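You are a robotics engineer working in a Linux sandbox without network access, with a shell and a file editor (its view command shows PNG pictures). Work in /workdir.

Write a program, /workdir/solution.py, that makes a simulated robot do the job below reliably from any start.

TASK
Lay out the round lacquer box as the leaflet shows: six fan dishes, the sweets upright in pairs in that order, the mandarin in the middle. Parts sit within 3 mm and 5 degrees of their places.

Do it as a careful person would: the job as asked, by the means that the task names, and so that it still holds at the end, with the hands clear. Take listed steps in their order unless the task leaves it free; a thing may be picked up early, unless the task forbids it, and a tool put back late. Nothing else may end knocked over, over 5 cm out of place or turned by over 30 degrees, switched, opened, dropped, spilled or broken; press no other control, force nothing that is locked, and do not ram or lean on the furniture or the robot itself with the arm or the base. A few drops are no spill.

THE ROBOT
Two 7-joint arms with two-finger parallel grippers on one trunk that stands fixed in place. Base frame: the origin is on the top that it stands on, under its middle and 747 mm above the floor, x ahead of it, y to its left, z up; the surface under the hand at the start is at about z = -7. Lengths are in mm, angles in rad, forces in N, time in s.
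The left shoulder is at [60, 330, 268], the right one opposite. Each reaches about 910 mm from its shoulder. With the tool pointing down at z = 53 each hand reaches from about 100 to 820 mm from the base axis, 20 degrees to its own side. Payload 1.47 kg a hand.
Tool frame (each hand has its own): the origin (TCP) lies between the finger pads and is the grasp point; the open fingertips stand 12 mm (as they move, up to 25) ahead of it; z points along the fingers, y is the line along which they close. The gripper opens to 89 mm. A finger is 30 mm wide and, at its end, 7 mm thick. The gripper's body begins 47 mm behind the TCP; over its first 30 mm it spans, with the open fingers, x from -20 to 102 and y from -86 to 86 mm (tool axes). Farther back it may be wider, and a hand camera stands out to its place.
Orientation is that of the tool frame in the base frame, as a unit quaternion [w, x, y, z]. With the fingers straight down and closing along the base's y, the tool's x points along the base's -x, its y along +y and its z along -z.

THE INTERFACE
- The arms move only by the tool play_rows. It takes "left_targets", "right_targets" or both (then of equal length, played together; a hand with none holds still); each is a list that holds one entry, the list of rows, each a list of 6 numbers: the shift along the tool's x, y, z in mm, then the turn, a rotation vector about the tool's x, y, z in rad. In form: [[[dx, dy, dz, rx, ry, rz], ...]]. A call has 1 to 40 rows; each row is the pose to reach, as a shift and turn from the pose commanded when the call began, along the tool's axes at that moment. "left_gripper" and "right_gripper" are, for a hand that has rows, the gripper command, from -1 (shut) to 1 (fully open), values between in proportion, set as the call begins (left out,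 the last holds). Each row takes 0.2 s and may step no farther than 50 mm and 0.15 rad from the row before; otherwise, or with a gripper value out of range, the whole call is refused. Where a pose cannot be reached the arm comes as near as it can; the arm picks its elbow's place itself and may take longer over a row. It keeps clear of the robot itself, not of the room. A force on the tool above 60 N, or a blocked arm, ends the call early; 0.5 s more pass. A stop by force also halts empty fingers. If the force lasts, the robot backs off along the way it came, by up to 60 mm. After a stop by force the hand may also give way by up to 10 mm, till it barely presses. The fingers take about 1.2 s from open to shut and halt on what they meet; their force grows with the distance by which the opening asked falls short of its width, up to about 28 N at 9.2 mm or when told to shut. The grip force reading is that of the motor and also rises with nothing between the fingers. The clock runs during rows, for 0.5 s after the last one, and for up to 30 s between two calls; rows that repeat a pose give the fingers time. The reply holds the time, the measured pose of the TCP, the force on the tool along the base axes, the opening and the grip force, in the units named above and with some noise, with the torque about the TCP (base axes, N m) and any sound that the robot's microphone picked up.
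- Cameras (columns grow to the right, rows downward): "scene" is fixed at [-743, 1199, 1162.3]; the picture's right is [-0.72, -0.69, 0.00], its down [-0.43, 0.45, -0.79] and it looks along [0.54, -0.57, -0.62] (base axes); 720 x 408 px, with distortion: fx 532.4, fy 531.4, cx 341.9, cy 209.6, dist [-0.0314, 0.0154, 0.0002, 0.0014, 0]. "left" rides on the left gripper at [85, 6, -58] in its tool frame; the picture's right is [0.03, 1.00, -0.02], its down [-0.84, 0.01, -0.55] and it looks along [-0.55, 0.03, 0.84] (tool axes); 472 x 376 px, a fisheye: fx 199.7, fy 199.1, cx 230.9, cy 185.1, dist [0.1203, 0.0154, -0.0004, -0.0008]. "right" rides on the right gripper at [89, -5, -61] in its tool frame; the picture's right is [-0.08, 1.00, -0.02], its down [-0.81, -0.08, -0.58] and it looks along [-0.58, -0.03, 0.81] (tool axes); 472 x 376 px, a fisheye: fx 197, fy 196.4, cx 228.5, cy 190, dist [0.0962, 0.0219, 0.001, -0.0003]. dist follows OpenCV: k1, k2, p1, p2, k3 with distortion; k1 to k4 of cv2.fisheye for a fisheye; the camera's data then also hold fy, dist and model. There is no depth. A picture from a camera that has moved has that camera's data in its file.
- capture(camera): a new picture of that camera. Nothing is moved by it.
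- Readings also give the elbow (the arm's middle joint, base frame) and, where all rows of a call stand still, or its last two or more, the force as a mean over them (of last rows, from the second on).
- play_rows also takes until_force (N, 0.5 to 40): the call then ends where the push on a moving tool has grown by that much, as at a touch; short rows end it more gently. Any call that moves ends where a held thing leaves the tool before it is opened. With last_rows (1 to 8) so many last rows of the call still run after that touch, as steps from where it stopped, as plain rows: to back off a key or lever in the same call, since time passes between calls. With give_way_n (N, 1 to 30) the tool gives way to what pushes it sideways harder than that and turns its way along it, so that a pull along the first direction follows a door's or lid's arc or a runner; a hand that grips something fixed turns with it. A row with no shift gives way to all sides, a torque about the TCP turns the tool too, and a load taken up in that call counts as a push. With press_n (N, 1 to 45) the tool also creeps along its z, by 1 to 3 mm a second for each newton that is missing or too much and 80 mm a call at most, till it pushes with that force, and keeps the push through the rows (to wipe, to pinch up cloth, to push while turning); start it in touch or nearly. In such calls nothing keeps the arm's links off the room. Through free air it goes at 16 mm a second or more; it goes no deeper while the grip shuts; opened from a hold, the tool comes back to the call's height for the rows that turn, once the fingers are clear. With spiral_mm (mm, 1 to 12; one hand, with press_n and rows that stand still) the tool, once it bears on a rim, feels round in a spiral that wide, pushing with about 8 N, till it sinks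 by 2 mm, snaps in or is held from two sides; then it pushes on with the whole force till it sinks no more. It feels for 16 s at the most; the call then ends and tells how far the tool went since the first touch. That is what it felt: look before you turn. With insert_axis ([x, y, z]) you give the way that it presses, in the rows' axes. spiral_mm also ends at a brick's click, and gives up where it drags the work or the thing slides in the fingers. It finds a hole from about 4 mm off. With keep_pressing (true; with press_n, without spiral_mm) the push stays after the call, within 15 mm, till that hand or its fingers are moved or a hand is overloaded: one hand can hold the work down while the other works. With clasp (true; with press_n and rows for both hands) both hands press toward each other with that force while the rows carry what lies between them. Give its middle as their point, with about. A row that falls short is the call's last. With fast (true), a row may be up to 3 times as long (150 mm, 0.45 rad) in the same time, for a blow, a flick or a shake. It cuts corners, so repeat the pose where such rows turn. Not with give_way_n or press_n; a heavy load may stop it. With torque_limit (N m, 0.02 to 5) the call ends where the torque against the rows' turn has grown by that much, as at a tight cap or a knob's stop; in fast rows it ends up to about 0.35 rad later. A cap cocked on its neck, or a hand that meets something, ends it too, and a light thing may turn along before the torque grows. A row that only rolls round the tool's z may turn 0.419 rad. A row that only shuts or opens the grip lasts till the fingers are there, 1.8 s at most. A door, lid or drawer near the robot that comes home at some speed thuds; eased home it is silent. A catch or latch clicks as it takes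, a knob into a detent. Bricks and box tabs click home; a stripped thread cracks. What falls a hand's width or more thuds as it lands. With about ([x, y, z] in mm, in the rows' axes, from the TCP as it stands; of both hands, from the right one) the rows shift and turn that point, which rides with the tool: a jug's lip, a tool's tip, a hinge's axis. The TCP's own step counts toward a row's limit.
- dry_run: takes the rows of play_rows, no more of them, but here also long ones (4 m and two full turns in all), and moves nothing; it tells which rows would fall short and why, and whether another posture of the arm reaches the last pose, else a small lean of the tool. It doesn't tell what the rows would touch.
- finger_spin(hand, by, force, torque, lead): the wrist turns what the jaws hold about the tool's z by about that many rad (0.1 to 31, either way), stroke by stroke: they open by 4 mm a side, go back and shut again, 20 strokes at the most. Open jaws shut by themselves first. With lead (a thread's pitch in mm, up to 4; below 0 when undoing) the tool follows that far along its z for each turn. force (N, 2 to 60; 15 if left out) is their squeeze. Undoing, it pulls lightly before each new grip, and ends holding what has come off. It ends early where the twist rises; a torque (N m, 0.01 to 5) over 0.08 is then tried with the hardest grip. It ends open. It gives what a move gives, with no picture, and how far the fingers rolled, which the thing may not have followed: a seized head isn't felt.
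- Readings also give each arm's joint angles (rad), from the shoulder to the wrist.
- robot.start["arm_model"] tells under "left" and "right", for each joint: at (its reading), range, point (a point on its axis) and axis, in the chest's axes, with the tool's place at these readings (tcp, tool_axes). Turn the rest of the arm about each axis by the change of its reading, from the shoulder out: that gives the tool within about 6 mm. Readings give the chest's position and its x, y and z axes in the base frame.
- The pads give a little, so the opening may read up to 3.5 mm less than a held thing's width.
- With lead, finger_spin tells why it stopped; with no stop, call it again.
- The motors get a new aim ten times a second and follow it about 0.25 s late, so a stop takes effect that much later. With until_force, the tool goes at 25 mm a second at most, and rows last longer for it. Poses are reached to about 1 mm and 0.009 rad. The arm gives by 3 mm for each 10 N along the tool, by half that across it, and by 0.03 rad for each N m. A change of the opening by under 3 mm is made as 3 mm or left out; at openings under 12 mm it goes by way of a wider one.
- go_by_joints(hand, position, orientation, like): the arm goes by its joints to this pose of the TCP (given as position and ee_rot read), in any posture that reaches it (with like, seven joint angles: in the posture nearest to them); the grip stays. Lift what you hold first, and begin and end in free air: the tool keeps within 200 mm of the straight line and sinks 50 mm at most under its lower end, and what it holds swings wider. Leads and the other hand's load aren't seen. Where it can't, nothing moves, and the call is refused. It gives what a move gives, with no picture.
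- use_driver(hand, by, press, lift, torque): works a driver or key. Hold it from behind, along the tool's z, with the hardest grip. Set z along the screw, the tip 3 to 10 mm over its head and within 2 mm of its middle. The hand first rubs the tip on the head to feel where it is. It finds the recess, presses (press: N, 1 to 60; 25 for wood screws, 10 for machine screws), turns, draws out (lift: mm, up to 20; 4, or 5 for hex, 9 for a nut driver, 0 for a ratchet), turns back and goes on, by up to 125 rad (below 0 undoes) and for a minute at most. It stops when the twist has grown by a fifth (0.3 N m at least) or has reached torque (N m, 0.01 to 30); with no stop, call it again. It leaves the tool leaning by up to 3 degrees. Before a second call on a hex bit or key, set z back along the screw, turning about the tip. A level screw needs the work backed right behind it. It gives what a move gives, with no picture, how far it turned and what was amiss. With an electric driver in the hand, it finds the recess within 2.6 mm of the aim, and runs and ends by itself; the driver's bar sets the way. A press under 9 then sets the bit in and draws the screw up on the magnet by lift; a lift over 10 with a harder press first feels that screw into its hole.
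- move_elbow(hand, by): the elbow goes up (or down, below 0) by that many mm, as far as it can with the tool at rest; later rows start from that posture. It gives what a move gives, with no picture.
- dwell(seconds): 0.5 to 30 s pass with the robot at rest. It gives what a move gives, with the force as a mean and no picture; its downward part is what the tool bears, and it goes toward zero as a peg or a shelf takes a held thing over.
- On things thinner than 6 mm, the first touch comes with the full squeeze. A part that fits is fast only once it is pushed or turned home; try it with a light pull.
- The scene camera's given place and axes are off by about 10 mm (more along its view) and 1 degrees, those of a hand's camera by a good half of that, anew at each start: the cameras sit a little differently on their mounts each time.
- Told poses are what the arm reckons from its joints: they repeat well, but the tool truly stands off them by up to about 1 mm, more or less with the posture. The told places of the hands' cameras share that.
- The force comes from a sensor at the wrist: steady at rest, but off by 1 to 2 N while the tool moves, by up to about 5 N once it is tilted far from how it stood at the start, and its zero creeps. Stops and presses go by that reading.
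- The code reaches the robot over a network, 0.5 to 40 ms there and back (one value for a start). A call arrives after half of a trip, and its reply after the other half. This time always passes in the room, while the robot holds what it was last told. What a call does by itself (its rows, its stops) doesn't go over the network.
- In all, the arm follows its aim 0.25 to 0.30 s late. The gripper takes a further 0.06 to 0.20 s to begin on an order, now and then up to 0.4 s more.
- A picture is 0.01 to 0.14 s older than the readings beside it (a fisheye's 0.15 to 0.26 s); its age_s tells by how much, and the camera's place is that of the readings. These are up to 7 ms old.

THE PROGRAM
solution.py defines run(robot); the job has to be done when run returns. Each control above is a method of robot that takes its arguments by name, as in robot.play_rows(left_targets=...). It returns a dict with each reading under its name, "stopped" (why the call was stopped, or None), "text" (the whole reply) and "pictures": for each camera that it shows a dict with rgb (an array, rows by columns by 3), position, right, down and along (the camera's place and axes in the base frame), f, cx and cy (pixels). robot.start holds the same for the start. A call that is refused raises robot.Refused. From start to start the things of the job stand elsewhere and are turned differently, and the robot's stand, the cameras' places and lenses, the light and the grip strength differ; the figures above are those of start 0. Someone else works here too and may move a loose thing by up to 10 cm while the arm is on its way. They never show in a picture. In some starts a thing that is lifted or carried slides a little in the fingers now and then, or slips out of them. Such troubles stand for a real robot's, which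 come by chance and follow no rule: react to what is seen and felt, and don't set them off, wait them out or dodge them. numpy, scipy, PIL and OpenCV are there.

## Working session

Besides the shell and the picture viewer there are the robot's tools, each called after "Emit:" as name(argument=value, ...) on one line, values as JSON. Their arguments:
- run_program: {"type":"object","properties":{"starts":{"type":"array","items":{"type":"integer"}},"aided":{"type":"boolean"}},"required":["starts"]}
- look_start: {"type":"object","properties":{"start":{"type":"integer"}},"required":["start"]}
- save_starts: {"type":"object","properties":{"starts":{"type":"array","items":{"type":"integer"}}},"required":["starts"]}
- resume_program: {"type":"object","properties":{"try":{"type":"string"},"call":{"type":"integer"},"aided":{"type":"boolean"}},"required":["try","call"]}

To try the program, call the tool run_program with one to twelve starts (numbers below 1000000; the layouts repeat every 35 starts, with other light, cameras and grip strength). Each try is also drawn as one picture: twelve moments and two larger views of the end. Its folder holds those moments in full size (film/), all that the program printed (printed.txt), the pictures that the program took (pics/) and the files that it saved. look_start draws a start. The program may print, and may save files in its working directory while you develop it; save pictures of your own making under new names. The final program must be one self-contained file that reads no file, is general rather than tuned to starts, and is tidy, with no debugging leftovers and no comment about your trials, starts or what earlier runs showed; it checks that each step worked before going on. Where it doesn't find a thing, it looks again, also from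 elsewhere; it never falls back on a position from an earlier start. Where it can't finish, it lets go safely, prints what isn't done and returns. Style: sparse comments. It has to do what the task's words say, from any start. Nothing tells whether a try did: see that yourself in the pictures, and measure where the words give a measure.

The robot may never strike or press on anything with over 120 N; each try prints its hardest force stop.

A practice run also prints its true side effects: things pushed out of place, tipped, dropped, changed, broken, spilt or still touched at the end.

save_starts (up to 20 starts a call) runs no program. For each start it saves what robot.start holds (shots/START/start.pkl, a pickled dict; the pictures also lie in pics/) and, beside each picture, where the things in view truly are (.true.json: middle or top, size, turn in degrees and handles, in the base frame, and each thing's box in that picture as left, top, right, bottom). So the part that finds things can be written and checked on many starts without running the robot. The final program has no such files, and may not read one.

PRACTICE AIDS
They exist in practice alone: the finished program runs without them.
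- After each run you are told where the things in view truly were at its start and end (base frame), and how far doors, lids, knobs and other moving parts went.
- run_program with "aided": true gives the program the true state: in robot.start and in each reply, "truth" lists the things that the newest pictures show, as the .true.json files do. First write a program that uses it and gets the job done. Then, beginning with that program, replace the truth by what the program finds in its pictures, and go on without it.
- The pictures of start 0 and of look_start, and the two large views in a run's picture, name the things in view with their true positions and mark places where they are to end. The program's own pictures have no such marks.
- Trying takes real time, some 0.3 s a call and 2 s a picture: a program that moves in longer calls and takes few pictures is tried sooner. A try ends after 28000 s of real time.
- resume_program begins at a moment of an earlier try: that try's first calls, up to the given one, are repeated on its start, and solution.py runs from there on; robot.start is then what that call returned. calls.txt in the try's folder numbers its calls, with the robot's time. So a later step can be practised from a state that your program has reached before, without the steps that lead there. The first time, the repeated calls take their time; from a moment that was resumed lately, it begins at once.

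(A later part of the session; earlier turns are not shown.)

```bash
cd /workdir && cat src/a_shapes.py src/b_view.py
```

```text
"""Lay out the lacquer box: six fan dishes, the sweets in pairs, the mandarin in the middle.

Lengths are in mm. Heights count from the table top, which each hand finds by touch.
A pose is (x, y, z, roll, tilt): roll is the tool's yaw against the line from the arm's base,
tilt leans the tool about the line on which the fingers close, camera side up.
"""
import re
from contextlib import suppress
from dataclasses import dataclass, field, replace
from functools import cached_property
from itertools import product

import cv2
import numpy as np
from scipy import ndimage, optimize
from scipy.spatial.transform import Rotation

# Sizes for a box of radius 120; they are all scaled by the box as measured.
BOX_RADIUS, BOX_FLOOR, BOX_HEIGHT, DIVIDER_HEIGHT = 120.0, 8.0, 19.0, 16.0
RING_BEAD, RIM_BEAD, BEAD_HEIGHT = 47.7, 117.8, 19.7
DISH_INNER, DISH_OUTER, DISH_SIDE, DISH_WALL = 52.8, 111.5, 2.6, 3.8
DISH_MIDDLE, DISH_HEIGHT, DISH_FLOOR = 82.15, 22.3, 4.0
TRAY_FLOOR, TRAY_HEIGHT, TRAY_WALL = 4.2, 13.0, 5.0

# A finger is a flat plate with a rib on its back that begins a little above the tip.
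PLATE_HALF, PLATE_THICK, RIB_HALF, RIB_THICK, RIB_START = 15.0, 7.2, 7.5, 13.8, 8.2

# From the leaflet: one pair to a dish, anticlockwise from the dish on the right.
SWEETS = ("sesame ball", "green tea ball", "cocoa cookie", "rose coconut ball", "almond cookie", "taro swirl puff")
PAIR_RADIUS, PAIR_ANGLE = 85.3, np.radians(13)
PLACES = {"dish": [(cell,) for cell in range(6)],
          **{kind: [(cell, -1), (cell, 1)] for cell, kind in enumerate(SWEETS)},
          "mandarin": [()]}

# Against white: log(red / green), log(blue / green), log(green), and how far each may stray.
COLOURS = {
    "sesame ball": ((0.20, -0.72, -0.25), (0.08, 0.22, 0.35)),
    "green tea ball": ((-0.25, -0.58, -0.27), (0.08, 0.22, 0.35)),
    "cocoa cookie": ((0.55, -0.68, -1.25), (0.11, 0.35, 0.40)),
    "rose coconut ball": ((0.41, 0.16, -0.39), (0.10, 0.11, 0.35)),
    "almond cookie": ((0.05, -0.15, -0.03), (0.04, 0.06, 0.30)),
    "taro swirl puff": ((0.27, 0.56, -0.71), (0.09, 0.13, 0.35)),
    "mandarin": ((0.50, -1.10, -0.15), (0.13, 0.35, 0.40)),
}
LEAST_BLUE = -1.1

# The step in colour across an outline is at least this; it tells the mandarin from the leaflet's pictures.
SWEET_CONTRAST, MANDARIN_CONTRAST = 0.085, 0.25

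# The brightness of a cookie's cracked top varies by more percent than this, that of its underside by less.
ROUGHNESS = {"cocoa cookie": 3.4, "almond cookie": 1.4}

SIXTH = np.pi / 3
UP = np.array([0.0, 0.0, 1.0])


class Trouble(Exception):
    """A step did not work out."""


def unit(angle):
    angle = np.asarray(angle, float)
    return np.stack([np.cos(angle), np.sin(angle), np.zeros_like(angle)], -1)


def turned(points, angle):
    x, y, z = np.moveaxis(np.asarray(points, float), -1, 0)
    c, s = np.cos(angle), np.sin(angle)
    return np.stack(np.broadcast_arrays(c * x - s * y, s * x + c * y, z), -1)


def bearing(offset):
    return np.arctan2(offset[..., 1], offset[..., 0])


def span(offset):
    return np.hypot(offset[..., 0], offset[..., 1])


def wrapped(angle, period=2 * np.pi):
    return (angle + period / 2) % period - period / 2


def excess(value):
    return np.maximum(value, 0)


def normalised(vectors):
    return vectors / (np.linalg.norm(vectors, axis=-1, keepdims=True) + 1e-12)


def lattice(*axes):
    return np.stack(np.meshgrid(*axes, indexing="ij"), -1).astype(float)


def leaning(up):
    """The shortest turn that takes the vertical to `up`."""
    return cv2.Rodrigues(np.arctan2(span(up), up[2]) * unit(bearing(up) + np.pi / 2))[0]


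CIRCLE = unit(np.linspace(0, 2 * np.pi, 72, endpoint=False))


@dataclass(frozen=True)
class Round:
    """Looks like a cylinder about the height `waist`, its edges rounded by `fillet`.

    It is `width` wide to fingers that reach down to `grip_height`.
    """
    radius: float
    height: float
    waist: float
    fillet: float
    width: float
    grip_height: float
    squeeze: float

    def reach(self, along):
        """How far it extends from its middle, in a direction with this component along its axis."""
        core, across = self.height - self.waist - self.fillet, np.sqrt(excess(1 - along ** 2))
        touch = np.maximum(along, (core - self.waist) / self.fillet)
        return ((self.radius - self.fillet) * across + core * np.abs(along)
                + self.fillet * (touch * along + np.sqrt(excess(1 - touch ** 2)) * across))


BALL = Round(16.0, 27.3, 11.3, 16.0, 30.0, 10.5, 1.6)
COOKIE = Round(15.3, 16.4, 8.2, 2.5, 32.0, 8.6, 1.6)
MANDARIN = Round(26.5, 47.0, 23.5, 23.5, 53.0, 17.0, 4.0)
BALL_AT_RIM = 25.2


def dish_distance(points):
    """Signed level distance from a dish's outer faces, for unscaled points in its own frame."""
    x, y = points[..., 0] + DISH_MIDDLE, np.abs(points[..., 1])
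    radius = np.hypot(x, y)
    side = y * np.cos(SIXTH / 2) - x * np.sin(SIXTH / 2) + DISH_SIDE
    return np.maximum(np.maximum(radius - DISH_OUTER, DISH_INNER - radius), side)


def dish_rim():
    """Points along the middle of the top of a dish's walls, with their outward normals."""
    half = DISH_WALL / 2
    points, normals = [], []
    for radius, sign, count in ((DISH_OUTER - half, 1, 31), (DISH_INNER + half, -1, 14)):
        end = SIXTH / 2 - (DISH_SIDE + half + 3) / radius
        out = unit(np.linspace(-end, end, count))
        points.append(radius * out)
        normals.append(sign * out)
    for sign in (1, -1):
        out = unit(sign * (SIXTH / 2 + np.pi / 2))
        along = np.linspace(DISH_INNER + 5, DISH_OUTER - 5, 19)[:, None]
        points.append(along * unit(sign * SIXTH / 2) - (DISH_SIDE + half) * out)
        normals.append(np.tile(out, (19, 1)))
    return np.concatenate(points) + [-DISH_MIDDLE, 0, DISH_HEIGHT], np.concatenate(normals)


RIM_POINTS, RIM_NORMALS = dish_rim()


@dataclass(eq=False)
class Thing:
    """A part of the set. `at` is the middle of its foot; a dish's `yaw` points at its long wall.

    One that has fallen may also be tipped about its `middle`, so that its axis is `up`.
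    """
    kind: str
    at: np.ndarray
    scale: float
    yaw: float = 0.0
    place: tuple = None
    belief: float = 1.0
    sightings: int = 0
    corrections: int = 0
    up: np.ndarray = field(default_factory=UP.copy)

    @property
    def extent(self):
        return 65.0 if self.kind == "dish" else self.shape.radius * self.scale

    @property
    def shape(self):
        return MANDARIN if self.kind == "mandarin" else COOKIE if "cookie" in self.kind else BALL

    @property
    def middle(self):
        return self.at + self.scale * (DISH_HEIGHT if self.kind == "dish" else self.shape.waist) * UP

    @property
    def tipped(self):
        return self.up[2] < 1

    @property
    def lowest(self):
        return self.at[2] if self.kind == "dish" else self.middle[2] - self.scale * self.shape.reach(-self.up[2])

    def tip(self, points):
        """Where points of the upright part are as it lies."""
        return self.middle + (points - self.middle) @ leaning(self.up).T

    def distance(self, points):
        if self.tipped:
            points = self.middle + (points - self.middle) @ leaning(self.up)
        local = turned(points - self.at, -self.yaw) / self.scale
        z = local[..., 2]
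        if self.kind == "dish":
            level = dish_distance(local)
            cavity = np.minimum(-level - DISH_WALL, z - DISH_FLOOR)
            gap = np.maximum(np.maximum(level, z - DISH_HEIGHT), cavity)
        else:
            shape = self.shape
            gap = np.hypot(excess(span(local) - shape.radius + shape.fillet),
                           excess(z - shape.height + shape.fillet)) - shape.fillet
        return self.scale * np.maximum(gap, -z)


@dataclass(eq=False)
class Box:
    """`at` is the middle of its foot; `yaw` points at the place of the first dish."""
    at: np.ndarray
    yaw: float
    scale: float
    extent = 130.0

    def place(self, key):
        """The part that belongs at a place: (cell,) is a dish, (cell, side) a sweet, () the mandarin."""
        if not key:
            return Thing("mandarin", self.at + self.scale * BOX_FLOOR * UP, self.scale, 0.0, key)
        yaw = self.yaw + key[0] * SIXTH
        if len(key) == 1:
            at = DISH_MIDDLE * unit(yaw) + BOX_FLOOR * UP
            return Thing("dish", self.at + self.scale * at, self.scale, yaw, key)
        yaw += key[1] * PAIR_ANGLE
        at = PAIR_RADIUS * unit(yaw) + (BOX_FLOOR + DISH_FLOOR) * UP
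        return Thing(SWEETS[key[0]], self.at + self.scale * at, self.scale, yaw, key)

    def distance(self, points):
        local = (points - self.at) / self.scale
        walls = np.minimum(np.abs(span(local) - RING_BEAD), np.abs(span(local) - RIM_BEAD + 1)) - 3.3
        return self.scale * np.maximum(walls, local[..., 2] - BOX_HEIGHT)


@dataclass(eq=False)
class Tray:
    at: np.ndarray
    yaw: float
    scale: float
    half_size: np.ndarray
    extent = 200.0

    def level_gap(self, points):
        return (np.abs(turned(points - self.at, -self.yaw)[..., :2]) - self.half_size).max(-1)

    def distance(self, points):
        return np.maximum(np.abs(self.level_gap(points) + TRAY_WALL / 2) - TRAY_WALL / 2, points[..., 2] - TRAY_HEIGHT * self.scale)


def nearest_gap(bodies, points, cap=30.0):
    gap = np.full(points.shape[:-1], cap)
    for body in bodies:
        near = span(points - body.at) < cap + body.extent
        gap[near] = np.minimum(gap[near], body.distance(points[near]))
    return gap


def stand_gap(points, side=0):
    """Distance from the arms' columns and foot plates, the mast, and the shoulder of the arm not on `side`."""
    x, y, z = np.moveaxis(points, -1, 0)
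    column = np.hypot(x - 60, np.abs(y) - 330) - 62 - (y * side < 0) * np.clip(z - 130, 0, 48)
    plate = np.maximum(np.maximum(np.abs(x - 55) - 87, np.abs(np.abs(y) - 330) - 65), z - 10)
    return np.minimum(np.minimum(column, plate), np.hypot(x, y) - 52)


def tip_ahead(opening):
    """How far the fingertips stand ahead of the TCP; the fingers swing on 55 mm links."""
    return np.sqrt(55.0 ** 2 - (opening / 2 - 8.95) ** 2) - 30.0


def gripper_parts(opening):
    """The gripper as convex clouds of points in the tool frame: both fingers, their links, the body."""
    tip, half = tip_ahead(opening), opening / 2
    ends, faces = [-PLATE_HALF, PLATE_HALF], [half, half + PLATE_THICK]
    finger = [lattice(np.linspace(*ends, 17), faces, [tip]),
              lattice(ends, np.linspace(*faces, 4), tip - np.array([0, 2, 4, 6, 8, 11, 15, 20, 28, 40])),
              lattice(np.linspace(-RIB_HALF, RIB_HALF, 5), half + np.linspace(9, RIB_THICK, 3), [tip - RIB_START]),
              lattice([-RIB_HALF, 0, RIB_HALF], [half + RIB_THICK], tip - np.array([14, 20, 30, 40]))]
    link = [lattice([-17, 17], [half - 2, half + 22], [tip - 40]), lattice([-17, 17], [15, 62], [-65, -80])]
    body = [lattice([-20, 22], np.linspace(-55, 55, 7), [-47, -77])]
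    finger, link, body = (np.concatenate([grid.reshape(-1, 3) for grid in part]) for part in (finger, link, body))
    return [finger, finger * [1, -1, 1], link, link * [1, -1, 1], body]


def hand_bulk(opening):
    """Points on all of the hand but its fingers, with the camera and the wrist."""
    knuckles = lattice([-20, 20], np.array([-1, 1]) * (62 + 0.27 * opening), [-47, -77])
    camera = lattice([45, 68, 102], [-25, 0, 25], [-47, -75])
    wrist = 52 * CIRCLE[::6] + np.array([-95, -150, -210, -270])[:, None, None] * UP
    return np.concatenate([part.reshape(-1, 3) for part in gripper_parts(opening)[2:] + [knuckles, camera, wrist]])


def camera_place(picture):
    u, _, v = np.linalg.svd(np.array([picture["right"], picture["down"], picture["along"]], float).T)
    return np.array(picture["position"], float), u @ v


def chroma_of(rgb):
    """log(red / green), log(blue / green) and log(green) at each pixel."""
    level = np.log(cv2.GaussianBlur(rgb, (0, 0), 0.8) + 10)
    return np.dstack([level[..., 0] - level[..., 1], level[..., 2] - level[..., 1], level[..., 1]])


class View:
    """A picture from a hand's fisheye camera, with the camera's place corrected for its mount."""

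    def __init__(self, picture, hand):
        self.hand, self.opening = hand, hand.opening
        self.rgb = picture["rgb"].astype(np.float32)
        self.focal = np.array([picture["f"], picture["fy"]])
        self.centre = np.array([picture["cx"], picture["cy"]])
        self.lens = np.r_[np.asarray(picture["dist"], float)[::-1], 1]
        self.told = camera_place(picture)
        self.correct(hand.mount_error)

    def correct(self, error):
        position, axes = self.told[0] - self.hand.table * UP, self.told[1]
        self.tool_axes = axes @ self.hand.mount[1].T
        self.tool = position - self.tool_axes @ self.hand.mount[0]
        self.position = position + axes @ error[:3]
        self.axes = axes @ Rotation.from_rotvec(error[3:]).as_matrix()
        self.__dict__.pop("unhidden", None)

    def pixels(self, points):
        local = (points - self.position) @ self.axes
        across = span(local) + 1e-9
        angle = np.minimum(np.arctan2(across, local[..., 2]), 1.7)
        stretch = angle * np.polyval(self.lens, angle ** 2) / across
        return local[..., :2] * stretch[..., None] * self.focal + self.centre

    def sample(self, image, points):
        pixels = self.pixels(points).astype(np.float32)
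        flat = np.resize(pixels, (pixels.size // 2048 + 1, 1024, 2))
        values = cv2.remap(image, flat, None, cv2.INTER_LINEAR).reshape(-1, *image.shape[2:])
        return values[:pixels.size // 2].reshape(pixels.shape[:-1] + image.shape[2:])

    def sees(self, points, past=()):
        """Whether points are in the picture, hidden neither by the gripper nor by the bodies `past`."""
        between_fingers = (np.abs((points - self.tool) @ self.tool_axes) < [60, self.opening / 2 - 0.5, 60]).all(-1)
        seen = (self.sample(self.unhidden, points) > 0.99) | between_fingers & (self.opening > 15)
        if past:
            sight = points[:, None] + np.arange(3.0, 90, 3)[:, None] * normalised(self.position - points)[:, None]
            seen &= nearest_gap(past, sight, cap=2.0).min(1) > 0.8
        return seen

    def steepness(self, points):
        """Cosine of the angle between the vertical and the line of sight."""
        return normalised(self.position - points)[..., 2]

    def worth(self, at):
        """How good the view is of a small thing at this place."""
        return self.sees(at + 20 * CIRCLE[::6]).mean() * (self.steepness(at) / np.linalg.norm(self.position - at) * 300) ** 2

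    @cached_property
    def unhidden(self):
        hidden = np.ones(self.rgb.shape[:2], np.uint8)
        cv2.circle(hidden, np.round(self.centre).astype(int), 228, 0, -1)
        for part in gripper_parts(self.opening):
            pixels = self.pixels(self.tool + part @ self.tool_axes.T)
            cv2.fillConvexPoly(hidden, cv2.convexHull(np.round(pixels).astype(np.int32)), 1)
        return 1 - cv2.dilate(hidden, np.ones((5, 5), np.uint8), borderValue=1).astype(np.float32)

    @cached_property
    def chroma(self):
        return chroma_of(self.rgb)

    @cached_property
    def plain_chroma(self):
        """The chroma without light specks, such as seeds and sprinkles."""
        return chroma_of(cv2.morphologyEx(self.rgb, cv2.MORPH_OPEN, cv2.getStructuringElement(cv2.MORPH_ELLIPSE, (5, 5))))

    def colour(self, points):
        """The chroma at points, against that of the table's wood, which takes out the camera's cast."""
        return self.sample(self.chroma, points) - np.r_[self.hand.wood, 0].astype(np.float32)


def best_views(views, at, count=2):
    return sorted(views, key=lambda view: -view.worth(at))[:count]
```

```bash
cd /workdir && cat src/c_fit.py
```

```text
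STEP = 0.25
GOLD, BROWN, CREAM, DARK = np.array([[0.0, 1.0, -0.6], [-0.3, 1.0, -1.0], [0.8, 0.7, -0.9], [-0.2, -0.2, 0.0]])
DIVIDER_RADII = np.linspace(58, 106, 10)


def profiles(view, image, points, normals, length):
    """The image along each normal."""
    steps = np.arange(-round(length / STEP), round(length / STEP) + 1) * STEP
    line = points[:, None] + steps[:, None] * normals[:, None]
    return ndimage.gaussian_filter1d(view.sample(image, line), 1.5, axis=1)


def peaks(response):
    index = response[:, 1:-1].argmax(1) + 1
    before, top, after = (response[np.arange(len(response)), index + k] for k in (-1, 0, 1))
    shift = np.clip((before - after) / (2 * np.minimum(before + after - 2 * top, -1e-6)), -1, 1)
    return (index + shift - response.shape[1] // 2) * STEP, np.where(top >= np.maximum(before, after), top, 0)


def line_tracer(tints, flank=3.0):
    """Finds where a thin line crosses each normal that is stronger in its tint than both its sides."""
    def trace(view, points, normals, reach):
        colours = profiles(view, view.rgb, points, normals, reach + flank)
        level, k = (colours * np.reshape(tints, (-1, 1, 3))).sum(2), round(flank / STEP)
        left, middle, right = level[:, :-2 * k], level[:, k:-k], level[:, 2 * k:]
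        shift, strength = peaks(middle - (left + right) / 4 - np.maximum(left, right) / 2)
        return shift, True, strength > 3
    return trace


def trace_edge(view, points, normals, reach, flank=2.5):
    """Finds where round a closed outline a thing's own colour has given way to that of its background."""
    colours = profiles(view, view.plain_chroma, points, normals, reach + flank)
    seen = view.sees(points + np.linspace(-1, 1, 5)[:, None, None] * (reach + flank) * normals).all(0)
    k, weights = round(flank / STEP), seen[:, None, None] + 1e-6
    colours, weights = (ndimage.gaussian_filter1d(a, 2, axis=0, mode="wrap") for a in (colours * weights, weights))
    colours = colours / weights * [1, 1, 0.2]
    colours -= colours[:, -k:].mean(1, keepdims=True)
    change = colours[:, :k].mean(1, keepdims=True)
    own = (colours * change).sum(2) / ((change ** 2).sum(2) + 1e-9)
    return np.clip((own - 0.35) / 0.3, -0.5, 0.5).sum(1) * STEP, seen, np.linalg.norm(change[:, 0], axis=1) > 0.03


def fit_outline(views, outline, trace, start, spread, reaches, past=()):
    """Fit `outline(values, view)` to what `trace` finds across it, in ever narrower bands.

    Returns the values and the share of the points in view that agree with them.
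    """
    values, spread = np.array(start, float), np.array(spread, float)
    for reach in reaches:
        marks, in_view = [], 0
        for view in views:
            points, normals, tangents = outline(values, view)
            shift, seen, found = trace(view, points, normals, reach)
            seen = seen & view.sees(points, past)
            planes = normalised(np.cross(points + shift[:, None] * normals - view.position, tangents))
            marks.append((seen & found, planes[seen & found] @ view.axes))
            in_view += seen.sum()

        def misses(trial):
            parts = []
            for view, (used, planes) in zip(views, marks):
                rays = normalised(outline(trial, view)[0][used] - view.position) @ view.axes
                parts.append(view.focal[0] * (rays * planes).sum(1))
            return np.concatenate(parts + [0.5 * (trial - start) / spread])

        result = optimize.least_squares(misses, values, loss="cauchy", f_scale=0.25 * reach, x_scale=spread,
                                        ftol=1e-5, max_nfev=25)
        values = result.x
    pixel = np.mean([np.linalg.norm(outline(values, view)[0].mean(0) - view.position) / view.focal[0] for view in views])
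    agree = np.abs(result.fun[:-len(values)]) < max(1.0, 0.8 / pixel)
    return values, agree.sum() / max(in_view, len(points) / 4)


def box_lines(box, dishes=()):
    """The beads, dividers and dish rims of the box, unscaled in its own frame: points, normals, tints."""
    lines = [(radius * CIRCLE + BEAD_HEIGHT * UP, CIRCLE, GOLD) for radius in (RING_BEAD, RIM_BEAD)]
    filled = [dish.place[0] for dish in dishes]
    for cell in range(6):
        if cell not in filled and (cell + 1) % 6 not in filled:
            out = np.tile(unit((cell + 0.5) * SIXTH), (len(DIVIDER_RADII), 1))
            lines.append((DIVIDER_RADII[:, None] * out + (BOX_FLOOR + DIVIDER_HEIGHT) / 2 * UP, np.cross(UP, out), BROWN))
    for dish in dishes:
        at, yaw = turned(dish.at - box.at, -box.yaw) / box.scale, dish.yaw - box.yaw
        lines.append((at + turned(RIM_POINTS[::2], yaw), turned(RIM_NORMALS[::2], yaw), CREAM))
    return [np.concatenate([np.broadcast_to(line[k], line[0].shape) for line in lines]) for k in range(3)]


def posed_lines(points, normals, at, yaw, scale):
    normals = turned(normals, yaw)
    return at + scale * turned(points, yaw), normals, np.cross(UP, normals)


def fit_mount(views, error, box, height_spread, reaches):
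    """Fit the error of the camera's mount together with the empty box, seen with the wrist rolled."""
    points, normals, tints = box_lines(box)

    def outline(values, view):
        view.correct(values[:6])
        return posed_lines(points, normals, values[6:9], *values[9:])

    start = np.r_[error, box.at, box.yaw, box.scale]
    spread = np.r_[[6.0] * 3, [0.01] * 3, 10, 10, height_spread, 0.1, 0.05]
    values, share = fit_outline(views, outline, line_tracer(tints), start, spread, reaches)
    for view in views:
        view.correct(values[:6])
    return values[:6], Box(values[6:9], *values[9:]), share


def fit_box(views, box, lines, past=(), reaches=(3, 2)):
    points, normals, tints = lines

    def outline(values, view):
        return posed_lines(points, normals, values[:3], values[3], box.scale)

    values, share = fit_outline(views, outline, line_tracer(tints), np.r_[box.at, box.yaw], [3, 3, 0.3, 0.02], reaches, past)
    return Box(values[:3], values[3], box.scale), share


def seek_box(views, box, lines, turns, past=()):
    """Fits from a rough place and from several turns, as one wall is easily taken for the next."""
    at = fit_box(views, box, lines, past, (10, 6, 4))[0].at
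    return [fit_box(views, Box(at, box.yaw + turn, box.scale), lines, past, (4, 3, 2)) for turn in np.radians(turns)]


def best_fit(fits):
    return max(fits, key=lambda fit: fit[1])


def fit_tray(views, tray):
    """The tray as fitted to the dark inner face of its wall, if that shows."""
    sides = unit(np.pi / 2 * np.repeat(np.arange(4), 15))
    rim = sides + np.tile(np.linspace(-0.85, 0.85, 15), 4)[:, None] * np.cross(UP, sides)

    def outline(values, view):
        at = np.r_[values[:2], (TRAY_FLOOR + TRAY_HEIGHT) / 2 * tray.scale]
        return posed_lines(rim * np.r_[values[3:] - TRAY_WALL, 0], sides, at, values[2], 1.0)

    start = np.r_[tray.at[:2], tray.yaw, tray.half_size]
    values, share = fit_outline(views, outline, line_tracer(DARK, 5.0), start, [10, 10, 0.05, 10, 10], (18, 10, 5, 3))
    return Tray(np.r_[values[:2], 0], values[2], tray.scale, values[3:]) if share > 0.6 else tray


def fit_dish(views, dish, past=(), reaches=(6, 3.5, 2.5), fallen=False):
    """The dish as fitted to the bright top of its walls. A fallen one may lie at any height and slant."""
    def posed(values):
        if fallen:
            return replace(dish, at=values[[0, 1, 3]], yaw=values[2], up=normalised(np.r_[values[4:], 1]))
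        return replace(dish, at=np.r_[values[:2], dish.at[2]], yaw=values[2])

    def outline(values, view):
        trial = posed(values)
        points, normals, tangents = posed_lines(RIM_POINTS, RIM_NORMALS, trial.at, trial.yaw, dish.scale)
        return trial.tip(points), normals, tangents

    start, spread = np.array([[*dish.at[:2], dish.yaw, dish.at[2], *dish.up[:2]], [8, 8, 0.15, 8, 0.2, 0.2]])[:, :6 if fallen else 3]
    values, share = fit_outline(views, outline, line_tracer(CREAM), start, spread, reaches, past)
    return posed(values), share


def silhouette(thing, view):
    """The outline of a round thing as a view sees it, relative to the thing's foot."""
    shape = thing.shape
    towards = view.position - thing.at - thing.scale * shape.waist * UP
    lean = thing.scale * shape.radius / np.linalg.norm(towards)
    across = normalised(np.cross(towards, view.axes[:, 1]))
    ring = CIRCLE[:, :2] @ [across, normalised(np.cross(towards, across))]
    normals = np.sqrt(1 - lean ** 2) * ring + lean * normalised(towards)
    points = shape.fillet * normals + (shape.radius - shape.fillet) * normalised(normals * [1, 1, 0])
    points[:, 2] += shape.waist + (shape.height - shape.waist - shape.fillet) * np.sign(normals[:, 2])
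    return thing.scale * points, normals, np.cross(towards, normals)


def fit_round(views, thing, past=(), reaches=(5, 3, 2.5), spread=(8, 8, 0.02)):
    shapes = {view: silhouette(thing, view) for view in views}

    def outline(values, view):
        points, normals, tangents = shapes[view]
        return values[:3] + points + values[3] * normals, normals, tangents

    values, share = fit_outline(views, outline, trace_edge, np.r_[thing.at, 0], np.r_[spread, 0.3], reaches, past)
    return replace(thing, at=values[:3]), share


def all_axes(step):
    return np.array([np.sin(lean) * unit(turn) + np.cos(lean) * UP for lean in np.linspace(0.01, np.pi, round(np.pi / step) + 1)
                     for turn in np.linspace(0, 2 * np.pi, 1 + round(2 * np.pi * np.sin(lean) / step), endpoint=False)])


def fit_fallen(views, thing, past, axes):
    """A round thing at any height, with that one of the axes which suits its outlines best."""
    scale, middle, shape = thing.scale, thing.middle, thing.shape
    rings, edges, seen, found = [], [], [], []
    for view in views:
        ring = CIRCLE @ leaning(normalised(view.position - middle)).T
        shift, in_view, distinct = trace_edge(view, middle + scale * (shape.radius - 2.5) * ring, ring, 6.5)
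        edge = (scale * (shape.radius - 2.5) + shift[:, None]) * ring
        for marks, mark in zip((rings, edges, seen, found), (ring, edge, in_view & view.sees(middle + edge, past), distinct)):
            marks.append(mark[::2])
    rings, used = np.array(rings), np.array(seen) & found
    beyond = edges @ np.swapaxes(rings, 1, 2) - scale * shape.reach(np.moveaxis(rings @ axes.T, 2, 0))[:, :, None]
    slopes, firmness = np.pad(rings, ((0, 0), (0, 0), (0, 1)), constant_values=1), np.diag([0.1, 0.1, 0.1, 20])
    changes = np.zeros((len(axes), 4, 1))
    for width in (3, 1.5, 0.8, 0.8):
        gaps = beyond - np.swapaxes(slopes @ changes[:, None], 2, 3)
        misses, slope = gaps.max(3)[:, used, None], slopes[np.arange(len(views))[:, None], gaps.argmax(3)][:, used]
        agree = 1 / (1 + (misses / width) ** 2)
        weighted = np.swapaxes(slope * agree ** 2, 1, 2)
        changes += np.linalg.solve(weighted @ slope + firmness, weighted @ misses - firmness @ changes)
    shares = agree.sum((1, 2)) / max(np.sum(seen), 60)
    return replace(thing, at=thing.at + changes[shares.argmax(), :3, 0], up=axes[shares.argmax()]), shares.max()


def roughness(view, cookie, face):
    """How much the brightness varies over one face of a cookie, in percent."""
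    grid = lattice(np.arange(-12, 12.1, 0.5), np.arange(-12, 12.1, 0.5), [COOKIE.waist])[:, :, 0]
    level = np.log(view.sample(view.rgb, cookie.middle + cookie.scale * grid @ leaning(face).T).sum(2) + 10)
    disc = span(grid) < 11
    fine, coarse = (blur(level * disc, sigma)[disc] / blur(disc, sigma)[disc] for sigma in (1.4, 6))
    return 100 * np.std(fine - coarse)


def bare_side(views, ball, axes):
    """The axis for which a ball's flat underside is the least speckled, and its share of the usual specks."""
    disc = np.concatenate([radius * CIRCLE[::step] for radius, step in ((2.5, 12), (5.5, 6), (8.5, 4))]) - BALL.waist * UP
    discs = ball.middle + ball.scale * np.array([disc @ leaning(axis).T for axis in axes])
    total = weight = 0.03
    for view in views:
        specks = (view.sample(view.chroma - view.plain_chroma, discs) @ [0, 1, 2]).mean(1) + 1e-6
        facing = excess(-axes @ normalised(view.position - ball.middle) - 0.3)
        total, weight = total + facing * specks / np.percentile(specks[facing > 0], 75), weight + facing
    return axes[np.argmin(total / weight)], np.min(total / weight)


def lie_of_ball(views, ball, past, rise):
    """A tipped ball stands higher than an upright one, and if it is tipped far it shows its bare underside."""
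    axes = all_axes(0.18)
    axis, specks = bare_side(views, ball, axes)
    if (rise if rise < 9 else 1.3) < 6 * specks - 1.3:
        axes = UP[None]
    elif specks < 0.42 and axis[2] < 0.2:
        axes = axes[axes @ axis > 0.95]
    else:
        axes = axes[np.abs(axes[:, 2]) < 0.7]
    return fit_fallen(views, ball, past, axes)[0]


def lie_of_cookie(views, cookie, past, floor):
    """A cookie lies flat on the floor if that suits its outlines; its top is the rougher face."""
    flat, share = fit_round(views, replace(cookie, at=np.r_[cookie.at[:2], floor], up=UP), past)
    cookie = flat if share > 0.65 else cookie

    def rough(face):
        facing = [normalised(view.position - cookie.middle) @ face for view in views]
        return roughness(views[np.argmax(facing)], cookie, face) if max(facing) > 0.35 else ROUGHNESS[cookie.kind]

    return replace(cookie, up=max(cookie.up, -cookie.up, key=rough))


def lie_of_round(views, guesses, past):
    thing, share = best_fit(fit_fallen(views, guess, past, all_axes(0.6)) for guess in guesses)
    for _ in range(2):
        thing, share = fit_fallen(views, thing, past, UP[None] if thing.shape is MANDARIN else all_axes(0.22))
    return thing, share


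def lie_of_dish(views, guesses):
    dish, share = best_fit(fit_dish(views, guess, reaches=(9, 6, 4, 2.5), fallen=True) for guess in guesses)
    return replace(dish, up=UP) if span(dish.up) < 0.05 else dish, share
```

```bash
cd /workdir && cat src/d_find.py src/e_hand.py
```

```text
CELL = 4.0
TABLE_LOW, TABLE_HIGH = np.array([-100.0, -1100.0]), np.array([800.0, 900.0])


def level_grid(height, low=TABLE_LOW, high=TABLE_HIGH, step=CELL):
    return lattice(np.arange(low[0], high[0], step), np.arange(low[1], high[1], step), [height])[:, :, 0]


def on_map(table_map, points):
    cells = np.moveaxis((points[..., :2] - TABLE_LOW) / CELL, -1, 0)
    return ndimage.map_coordinates(table_map, cells.reshape(2, -1), order=1).reshape(cells.shape[1:])


def blur(image, sigma):
    return cv2.GaussianBlur(image.astype(np.float32), (0, 0), sigma)


def patch(reach):
    steps = np.arange(-reach, reach + 1)
    return lattice(steps, steps, [0])[:, :, 0]


def mean_over(image, weights):
    return cv2.filter2D(image.astype(np.float32), -1, (weights / weights.sum()).astype(np.float32))


def summits(score, apart, least):
    """The cells at which a score peaks, best first."""
    tops = cv2.dilate(score, (span(patch(apart)) <= apart).astype(np.uint8))
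    return sorted(map(tuple, np.argwhere((score == tops) & (score > least))), key=lambda cell: -score[cell])


def find_box(views, scale=1.0):
    """Where the table shows a red rim with a red middle, or None."""
    grid = level_grid(0.7 * BOX_HEIGHT)
    red = weight = 0
    for view in views:
        trust = view.sees(grid) * view.steepness(grid) ** 6
        red, weight = red + trust * (view.sample(view.chroma, grid)[..., 0] > 0.7), weight + trust
    red, radius = red / (weight + 0.003), span(patch(40)) * CELL / scale
    score = mean_over(red, radius < 42) + mean_over(red, abs(radius - 113) < 5) - 2 * mean_over(red, abs(radius - 135) < 9)
    cells = summits(score, 30, 0.6)
    return grid[cells[0]] * [1, 1, 0] if cells else None


def box_spots(views, box, lines):
    """The places near its old one at which the lines of the box stand out most."""
    grid, votes = level_grid(0, box.at - 130, box.at + 130, 2.5), 0
    points, across, _ = posed_lines(*lines[:2], 0, box.yaw, box.scale)
    for view, (point, normal, tint) in product(views, list(zip(points, across, lines[2]))[::2]):
        left, middle, right = (view.sample(view.rgb, grid + point + k * normal) @ tint for k in (-4, 0, 4))
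        votes = votes + np.clip(middle - np.maximum(left, right), 0, 15)
    return [grid[cell] for cell in summits(blur(votes, 0.7), 6, 0)[:3]]


def wood_chroma(views, box):
    around = box.at + np.array([140, 160, 180, 200])[:, None, None] * box.scale * CIRCLE
    seen = np.concatenate([view.sample(view.chroma, around)[view.sees(around)] for view in views])[:, :2]
    stray = span(seen - np.median(seen, 0))
    return np.median(seen[stray <= np.median(stray)], 0)


def unlike_wood(difference):
    """Wood in the shade is darker and more yellow, which counts for little."""
    paler, pinker, lighter = np.moveaxis(turned(difference, -2.05), -1, 0)
    return np.hypot(np.maximum(paler, -paler / 3), pinker) + 0.2 * excess(lighter - 0.1) + excess(-0.6 - lighter)


def against_wood(view, grid):
    """The picture laid flat: its colour less that of the wood nearby, and how far to trust it."""
    trust = view.sees(grid) * excess(view.steepness(grid)) ** 6
    colour = view.colour(grid)
    coarse = blur(colour, 1)[::2, ::2]
    wood = coarse * [0, 0, 1]
    for _ in range(10):
        bare = ndimage.binary_erosion((trust[::2, ::2] > 0.002) & (unlike_wood(coarse - wood) < 0.065))[..., None]
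        wood = blur(coarse * bare, 10) / (blur(bare, 10)[..., None] + [0.002, 0.002, 1e-5])
        wood = (blur(coarse * bare, 3) + 0.03 * wood) / (blur(bare, 3)[..., None] + 0.03)
    return colour - cv2.resize(wood, colour.shape[1::-1]), trust


def wood_seen(views, grid):
    """Where each view shows wood, and where they do on the whole."""
    differences, trusts = zip(*(against_wood(view, grid) for view in views))
    woods = unlike_wood(np.array(differences)) < 0.11
    return woods, ((woods * trusts).sum(0) + 6e-5) / (sum(trusts) + 1e-4)


def largest_patch(mask):
    patches, _ = ndimage.label(ndimage.binary_opening(mask, span(patch(2)) <= 2))
    return patches == np.bincount(patches[patches > 0], minlength=2).argmax()


def find_tray(views, box):
    """The largest patch near the box that has wood along four square sides, or None."""
    grid = level_grid(TRAY_HEIGHT * box.scale)
    wood = wood_seen(views, grid)[1]
    wood[(span(grid - box.at) < BOX_RADIUS * box.scale + 4) | (stand_gap(grid * [1, 1, 0]) < 6)] = 0.6
    depth = CELL * ndimage.distance_transform_edt(~largest_patch(wood > 0.5))
    steps, best = np.arange(40.0, 230), (1.6, None)
    for cell in summits(blur(depth, 5) * (depth < 135) * (span(grid - box.at) < 550), 25, 55):
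        for yaw in np.radians(np.arange(-45, 45, 0.75)):
            lines = turned(lattice(steps, np.arange(-72, 73, 6), [0])[:, :, 0], yaw + np.pi / 2 * np.arange(4)[:, None, None])
            shares = on_map(wood, grid[cell] + lines).mean(2)
            edges = shares[:, 6:] - np.maximum.accumulate(shares, 1)[:, :-6]
            if edges.max(1).sum() > best[0] and edges.max(1).min() > 0.15:
                ahead, behind = steps[edges.argmax(1) + 3].reshape(2, 2)
                at = grid[cell] * [1, 1, 0] + turned(np.r_[ahead - behind, 0] / 2, yaw)
                best = edges.max(1).sum(), Tray(at, yaw, box.scale, (ahead + behind) / 2)
    return best[1]


def height_limit(ground):
    """How high things can be that hide the table: wide ones are boards that lean back, the others are small."""
    row = np.arange(len(ground))[:, None]
    front, back = np.maximum.accumulate(ground * row), np.logical_or.accumulate(ground[::-1])[::-1]
    hidden = ~ground & (front > 0)
    board = ndimage.binary_dilation(ndimage.binary_opening(hidden, np.ones((1, 50))), iterations=12, mask=hidden)
    radius = CELL * ndimage.maximum_filter(ndimage.distance_transform_edt(hidden & back), 13)
    return np.where(board, 12 + 1.9 * CELL * (row - front), np.clip(4.5 * radius - 10, 0, 115) * hidden)


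class Room:
    """Distances from whatever else stands about. Space is free where a view sees table or set through it."""
    STEP, TOP = 8.0, 296.0

    def __init__(self, views, covered):
        table = level_grid(0)
        (woods, wood), covered = wood_seen(views, table), covered(table, 12)
        ground = largest_patch((wood > 0.5) | covered)
        grid = level_grid(0, step=self.STEP)[:, :, None] + np.arange(0, self.TOP, self.STEP)[:, None] * UP
        taken = grid[..., 2] < on_map(height_limit(ground), grid)
        for view, wood in zip(views, woods):
            bare = (wood & ground | covered) & view.sees(table)
            behind = view.position + (grid - view.position) * view.position[2] / (view.position[2] - grid[..., 2:])
            taken &= on_map(bare.astype(np.float32), behind) < 0.8
        self.field = self.STEP * (ndimage.distance_transform_edt(~taken) - ndimage.distance_transform_edt(taken))

    def gap(self, points):
        cells = (points - np.r_[TABLE_LOW, 0]).reshape(-1, 3).T / self.STEP
        gap = ndimage.map_coordinates(self.field, cells, order=1, mode="nearest").reshape(points.shape[:-1])
        return np.maximum(gap, points[..., 2] - self.TOP)


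def find_dishes(views, scale, covered, wanted):
    """Fan-shaped white patches with wood or known things all round them, where `wanted` holds; best first."""
    grid = level_grid(0.6 * DISH_HEIGHT * scale)
    colours, trusts = map(np.array, zip(*(against_wood(view, grid) for view in views)))
    whites = np.clip((colours[..., 1] - colours[..., 0]) / 0.16, 0, 1) * (colours[..., 0] < 0.1)
    maps = np.array([np.where(colours[..., 2] > -0.45, whites, 0.2), np.clip(unlike_wood(colours) / 0.1 - 0.3, 0, 1)])
    white, other = ((maps * trusts ** 1.5).sum(1) + 1e-4) / ((trusts ** 1.5).sum(0) + 3e-4) * ~covered(grid)
    yaws, scores = np.radians(np.arange(0, 360, 6)), []
    for yaw in yaws:
        distance = dish_distance(turned(patch(24) * CELL / scale, -yaw))
        scores.append(mean_over(white, np.clip(-distance - 1, 0, 4)) - mean_over(other, np.clip(distance, 0, 4) * excess(26 - distance)))
    scores, dishes = np.dstack(scores), []
    for cell in summits(scores.max(2) * wanted(grid), 12, 0.4)[:8]:
        near = tuple(slice(max(index - 5, 0), index + 6) for index in cell)
        by_yaw, fits = scores[near].max((0, 1)), []
        for k in np.flatnonzero((by_yaw == ndimage.maximum_filter(by_yaw, 7, mode="wrap")) & (by_yaw > by_yaw.max() - 0.1)):
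            guess = Thing("dish", grid[near].reshape(-1, 3)[scores[near][..., k].argmax()] * [1, 1, 0], scale, yaws[k])
            dish, share = fit_dish(best_views(views, guess.at), guess, reaches=(9, 6, 4, 3))
            fits.append(replace(dish if share > 0.3 else guess, belief=by_yaw[k] + 0.3 * share))
        dishes.append(max(fits, key=lambda dish: dish.belief))
    return sorted(dishes, key=lambda dish: -dish.belief)


def rim_spots(views, scale, around, reach, known):
    """Places at which the bright lines of a rim suggest a further dish, which may lie on other things."""
    yaws, found = np.radians(np.arange(0, 360, 6)), []
    rims = [excess(3 - np.abs(dish_distance(turned(patch(34) * 2 / scale, -yaw)) + DISH_WALL / 2)) for yaw in yaws]
    for height in (0, 9, 18, 27):
        grid = level_grid(height + DISH_HEIGHT * scale, around - reach - 60, around + reach + 60, 2.0)
        lines = [cv2.morphologyEx(blur(view.sample(view.rgb, grid) @ CREAM, 0.6), cv2.MORPH_TOPHAT, np.ones((5, 5))) for view in views]
        seen = np.array([view.sees(grid) for view in views])
        lines = (np.clip(lines, 0, 12) * seen).sum(0) / np.maximum(seen.sum(0), 1)
        for dish in known:
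            eye = views[0].position
            rim = eye + (grid - eye) * (eye - dish.middle)[2] / (eye - grid)[..., 2:]
            lines = np.where(dish.distance(rim) < 3, np.minimum(lines, 3), lines)
        scores = np.dstack([mean_over(lines, rim) for rim in rims])
        found += [Thing("dish", grid[cell] - DISH_HEIGHT * scale * UP, scale, yaws[scores[cell].argmax()])
                  for cell in summits(scores.max(2) * (span(grid - around) < reach), 10, 4)[:3]]
    return found


def round_spots(views, shape, scale, low, high, wanted):
    """Places at which something of this shape's size stands out all round, best first."""
    grid = level_grid(scale * (shape.waist + 2), low, high, scale * shape.radius / 6)
    total = weight = 0
    for view in views:
        flat = blur(view.colour(grid) * [1, 1, 0.5], 1)
        sides = []
        for out in CIRCLE[::6, :2]:
            inner, outer = (np.roll(flat, np.round(k * out).astype(int), (0, 1)) for k in (3.6, 8))
            sides.append(np.linalg.norm(inner - outer, axis=-1))
        trust = ndimage.minimum_filter(view.sees(grid), 11) * view.steepness(grid) ** 6
        total, weight = total + trust * np.sort(sides, 0)[1:5].mean(0), weight + trust
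    score = blur(total / (weight + 0.01), 1) * wanted(grid).astype(np.float32)
    return [grid[cell] * [1, 1, 0] for cell in summits(score, 9, 0.035)[:40]]


def colours_of(views, thing):
    """The colour of a round thing and that of its background."""
    own, behind, weights = [], [], []
    for view in views:
        points, normals, _ = silhouette(thing, view)
        middle = thing.at + points.mean(0)
        inside = middle + np.array([0.2, 0.45, 0.65])[:, None, None] * (points - points.mean(0))
        inside, around = inside[view.sees(inside)], thing.at + points + 7 * normals
        around = view.colour(around[view.sees(around)]) if view.sees(around).sum() > 5 else None
        if len(inside) > 40 and around is not None:
            own.append(view.colour(inside).mean(0))
            behind.append(np.median(around[around[:, 2] >= np.median(around[:, 2])], 0))
            weights.append(view.worth(middle) + 1e-6)
    if not weights:
        return np.full((2, 3), 9.0)
    return np.average([own, behind], 1, weights)


def colour_misfit(views, thing, white):
    """How far, in tolerances, a thing's colour is from that of its kind; more so if another sweet's is much nearer."""
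    (own, behind), (means, strays) = colours_of(views, thing), np.swapaxes(list(COLOURS.values()), 0, 1)
    if span(behind[:2] - white) > 0.1:
        behind, strays = np.r_[white, behind[2] + 0.15], strays * [1, 1, 1 if span(behind) < 0.3 else np.inf]
    misfits = np.linalg.norm((np.maximum(own - behind, [-9, LEAST_BLUE, -9]) - means) / strays, axis=1)
    misfit = misfits[list(COLOURS).index(thing.kind)]
    return misfit + 3 * excess(misfit - misfits[:len(SWEETS)].min() - 1.7)


def contrast(views, thing):
    """The step in colour across a round thing's outline."""
    steps = [np.zeros((1, 3))]
    for view in views:
        points, normals, _ = silhouette(thing, view)
        inner, outer = thing.at + points - 2 * normals, thing.at + points + 2 * normals
        steps.append((view.colour(inner) - view.colour(outer))[view.sees(outer)])
    return np.linalg.norm(np.median(np.concatenate(steps), 0) * [1, 1, 0.4])


def find_rounds(views, kinds, scale, around, reach, floor, wanted, least=0.55):
    """For each spot that may be one of these kinds: the thing of each kind as it fits there."""
    shapes = {Thing(kind, around, scale).shape: kind for kind in kinds}
    found = []
    for spot in round_spots(views, next(iter(shapes)), scale, around[:2] - reach, around[:2] + reach, wanted):
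        fits = {shape: fit_round(best_views(views, spot), Thing(kind, spot + floor(spot) * UP, scale))
                for shape, kind in shapes.items()}
        if any(share > least and wanted(thing.at) for thing, share in fits.values()):
            fits = [fits[Thing(kind, spot, scale).shape] for kind in kinds]
            found.append([replace(thing, kind=kind, belief=share) for kind, (thing, share) in zip(kinds, fits)])
    return found


def unlikeness(views, thing, white):
    views = best_views(views, thing.at)
    faintness = excess(1 - contrast(views, thing) / MANDARIN_CONTRAST) if thing.shape is MANDARIN else 0
    return colour_misfit(views, thing, white) + 4 * (1 - thing.belief) + 3 * faintness


def name_rounds(views, found, white):
    """Share the kinds out among the spots, by colour and outline."""
    if not found:
        return []
    costs = np.array([[unlikeness(views, thing, white) for thing in fits] for fits in found])
    pairs = zip(*optimize.linear_sum_assignment(np.minimum(costs, 5)))
    return [found[spot][kind] for spot, kind in pairs if costs[spot, kind] < 5]




SHOULDER = np.array([60.0, 330.0, 268.0])
FULLY_OPEN = 88.7
HIGH = 330.0


def tool_axes(yaw, tilt):
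    yaw, tilt = np.broadcast_arrays(yaw, tilt)
    out, c, s = unit(yaw), np.cos(tilt)[..., None], np.sin(tilt)[..., None]
    return np.stack([s * UP - c * out, np.cross(UP, out), -s * out - c * UP], -1)


def raised(poses, by):
    return poses + np.asarray(by, float)[..., None] * [0, 0, 1, 0, 0]


def at_height(poses, height):
    return raised(poses, height - poses[..., 2])


class Hand:
    """One arm. Rows count from the pose last commanded, so that pose is tracked as `aim`."""

    def __init__(self, robot, name):
        self.robot, self.name = robot, name
        self.side = 1 if name == "left" else -1
        self.base = SHOULDER * [1, self.side, 0]
        self.table, self.wood, self.mount_error = -5.0, np.zeros(2), np.zeros(6)
        self.stalled = False
        self.read(robot.start)
        self.aim, self.aim_axes = self.position, self.axes
        position, axes = camera_place(robot.start["pictures"][name])
        self.mount = self.axes.T @ (position - self.position), self.axes.T @ axes
        self.rest = self.overhead(1.1, 400)

    def read(self, reply):
        self.position, self.force, self.joints, turn = (
            np.array(reply[f"{self.name}_{key}"], float) for key in ("position", "force", "joint angles", "ee_rot"))
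        self.axes = Rotation.from_quat(np.roll(turn, -1)).as_matrix()
        self.opening, self.grip = reply[f"{self.name}_width"], reply[f"{self.name}_finger_force"]
        self.clamps = self.grip > 8 and self.opening > 1.5
        return reply["stopped"]

    @property
    def pose(self):
        wrist = np.pi + self.side * self.joints[6]
        roll = wrist + wrapped(bearing(self.aim_axes[:, 1]) - np.pi / 2 - bearing(self.aim - self.base) - wrist)
        return np.r_[self.aim - self.table * UP, roll, np.arctan2(self.aim_axes[2, 0], -self.aim_axes[2, 2])]

    @property
    def contorted(self):
        return self.stalled or abs(self.joints[2]) > 1.4 or abs(self.joints[4]) > 1.5 or self.joints[5] < 0

    def yaw(self, poses):
        return bearing(poses[..., :3] - self.base) + poses[..., 3]

    def frame(self, poses):
        return tool_axes(self.yaw(poses), poses[..., 4])

    def carried(self, poses, points):
        """Where points of the tool frame are at each pose."""
        return poses[..., None, :3] + points @ np.swapaxes(self.frame(poses), -1, -2)

    def poses(self, places, yaws, tilt):
        rolls = (yaws - bearing(places - self.base)) % (2 * np.pi)
        return np.concatenate([places, np.stack(np.broadcast_arrays(rolls, tilt), -1)], -1)

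    def to_polar(self, poses):
        offset = poses[..., :3] - self.base
        return np.concatenate([np.stack([span(offset), bearing(offset)], -1), poses[..., 2:]], -1)

    def from_polar(self, polar):
        return np.concatenate([(self.base + polar[..., :1] * unit(polar[..., 1]))[..., :2], polar[..., 2:]], -1)

    def overhead(self, outward, radius, tilt=0.25):
        return self.from_polar(np.array([radius, self.side * outward, HIGH, np.pi, tilt]))

    def trespass(self, points):
        """How far points are behind the mast, or in the gap between it and the other arm."""
        return excess(np.minimum(30 - points[..., 0], 100 - self.side * points[..., 1]))

    def between(self, start, end, shares):
        """Poses on the way from start to end, which bends round the arm's base."""
        start, end = self.to_polar(start)[..., None, :], self.to_polar(end)[..., None, :]
        return self.from_polar(start + np.reshape(shares, (-1, 1)) * (end - start))

    def effort(self, start, end, step=45.0):
        """How many rows the way takes at full speed."""
        start, end = self.to_polar(start), self.to_polar(end)
        out, round_, up, roll, tilt = np.moveaxis(end - start, -1, 0)
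        length = np.sqrt(out ** 2 + (round_ * np.maximum(start[..., 0], end[..., 0])) ** 2 + up ** 2)
        return np.maximum(length / step, np.hypot(round_ + roll, tilt) / 0.13)

    def strain(self, poses):
        """A cost that grows as the arm folds up, stretches out, runs out of roll or straightens its wrist."""
        ahead = self.frame(poses)[..., 2]
        flange = poses[..., :3] - 247 * ahead - self.base - SHOULDER * UP
        out, up = span(flange) - 76, flange[..., 2]
        reach = np.hypot(out, up)
        forearm = np.arctan2(up, out) - np.arccos(np.minimum((reach ** 2 + 186 ** 2) / (702 * reach), 1)) - 0.22
        ahead = turned(ahead, -bearing(flange))
        bend = ahead[..., 0] * np.sin(forearm) - ahead[..., 2] * np.cos(forearm) + np.abs(ahead[..., 1]) / 2
        overruns = ((139 - out) / 20, (146 - reach) / 5, (reach - 600) / 20, self.trespass(poses) / 10,
                    (np.abs(poses[..., 3] - np.pi) - 2.85) / 0.07, (0.22 - bend) / 0.15)
        return sum(excess(overrun) ** 2 for overrun in overruns)

    def rows(self, poses):
        """Poses as rows, with turns that run on smoothly beyond half a circle."""
        shifts = (poses[:, :3] + self.table * UP - self.aim) @ self.aim_axes
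        turns = np.r_[np.zeros((1, 3)), Rotation.from_matrix(self.aim_axes.T @ self.frame(poses)).as_rotvec()]
        for before, turn in zip(turns, turns[1:]):
            turn += 2 * np.pi * normalised(turn) * round((before - turn) @ normalised(turn) / (2 * np.pi))
        return np.c_[shifts, turns[1:]]

    def targets(self, rows):
        return {f"{self.name}_targets": [rows.tolist()]}

    def out_of_reach(self, path):
        """The first pose on a path that the arm would not reach, or None."""
        legs = [(a, b, self.effort(a, b)) for a, b in zip([self.pose] + path, path) if self.effort(a, b) > 0.01]
        stride = max(3.0, sum(effort for _, _, effort in legs) / (40 - len(legs)))
        poses = [self.between(a, b, np.linspace(0, 1, int(effort / stride) + 2)[1:]) for a, b, effort in legs]
        poses = np.concatenate(poses or [[self.pose]])
        rows = self.rows(poses)
        within_a_turn = np.logical_and.accumulate(np.linalg.norm(rows[:, 3:], axis=1) < 5.4)
        short = re.search(r"fall short: row (\d+)", self.robot.dry_run(**self.targets(rows[within_a_turn]))["text"])
        return poses[int(short[1]) - 1] if short else None

    def move(self, goal, step=45.0, **guard):
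        """Ease over to a pose. Returns why the arm did not get there, or None."""
        effort = self.effort(self.pose, goal, step)
        if effort > 22:
            return self.move(self.between(self.pose, goal, 0.5)[0], step, **guard) or self.move(goal, step, **guard)
        rows = np.arange(int(effort) + 3) + 0.5
        speeds = np.minimum(2, np.minimum(rows, rows[::-1]))
        poses = self.between(self.pose, goal, np.r_[np.cumsum(speeds) / speeds.sum(), 1])
        reply = self.robot.play_rows(**self.targets(self.rows(poses)), **guard)
        stopped = self.read(reply)
        self.aim, self.aim_axes = goal[:3] + self.table * UP, self.frame(goal)
        miss, twist = self.position - self.aim, Rotation.from_matrix(self.aim_axes.T @ self.axes).as_rotvec()
        if not stopped and np.linalg.norm(np.r_[miss, 100 * twist]) > (2.5 if "out of reach" in reply["text"] else 12):
            stopped, self.stalled = "the arm fell short", True
        trust = 1.0 if stopped else 0.4 if step <= 15 else 0.15
        self.aim, self.aim_axes = self.aim + trust * miss, self.aim_axes @ Rotation.from_rotvec(trust * twist).as_matrix()
        return stopped

    def follow(self, path, step=45.0):
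        for start, goal in zip([self.pose] + path, path):
            stopped = self.effort(start, goal, 15.0) > 0.02 and self.move(goal, step)
            if stopped and "left the tool" in stopped and self.opening > 15 and self.feels_load():
                stopped = self.move(goal, step)
            if stopped:
                raise Trouble(stopped)

    def lower(self, goal, step, force=3.0):
        """Feel the way straight down to a pose. Returns how far above it the hand was stopped twice."""
        touch = np.inf
        while self.move(goal, step, until_force=force):
            self.aim, self.aim_axes = np.r_[goal[:2], self.position[2]], self.frame(goal)
            if touch - self.position[2] < 1:
                break
            touch = self.position[2]
        return self.position[2] - self.table - goal[2]

    def wait(self, **order):
        return self.read(self.robot.play_rows(**self.targets(np.zeros((2, 6))), **order))

    def open_to(self, opening):
        self.wait(**{f"{self.name}_gripper": float(np.clip(2 * opening / FULLY_OPEN - 1, -1, 1))})

    def settle_at(self, opening):
        """Set the jaws and wait till they are at rest: they bounce on soft things."""
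        self.open_to(opening)
        for _ in range(5):
            before = self.opening
            if not self.wait() and abs(self.opening - before) < 0.5:
                break

    def loads(self):
        """Several readings of the grip force, as a soft thing does not show in every one."""
        for _ in range(5):
            yield self.grip
            self.wait()

    def feels_load(self):
        return any(load >= 0.25 for load in self.loads())

    def pinch(self, opening):
        """Close on a soft thing bit by bit till it is felt, as a firm or fast grip dents it. Returns the opening asked."""
        for tight, enough in zip(opening - 0.45 * np.arange(5), (0.25, 0.2, 0.15, 0.15, 0.15)):
            self.open_to(tight + 3.8)
            self.settle_at(tight)
            if np.mean(list(self.loads())) > enough:
                break
        return tight

    def straighten(self):
        """Bring the elbow back over the line from the shoulder to the hand."""
        pose, self.stalled = self.to_polar(self.pose), False
        like = [-self.side * pose[1], -0.4, 0.0, 2.2, 0.0, 1.2, self.side * (pose[3] - np.pi)]
        turn = np.roll(Rotation.from_matrix(self.aim_axes).as_quat(), 1)
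        self.read(self.robot.go_by_joints(hand=self.name, position=self.aim.tolist(), orientation=turn.tolist(),
                                          like=np.array(like).tolist()))

    def look(self):
        return View(self.robot.capture(camera=self.name)["pictures"][self.name], self)
```

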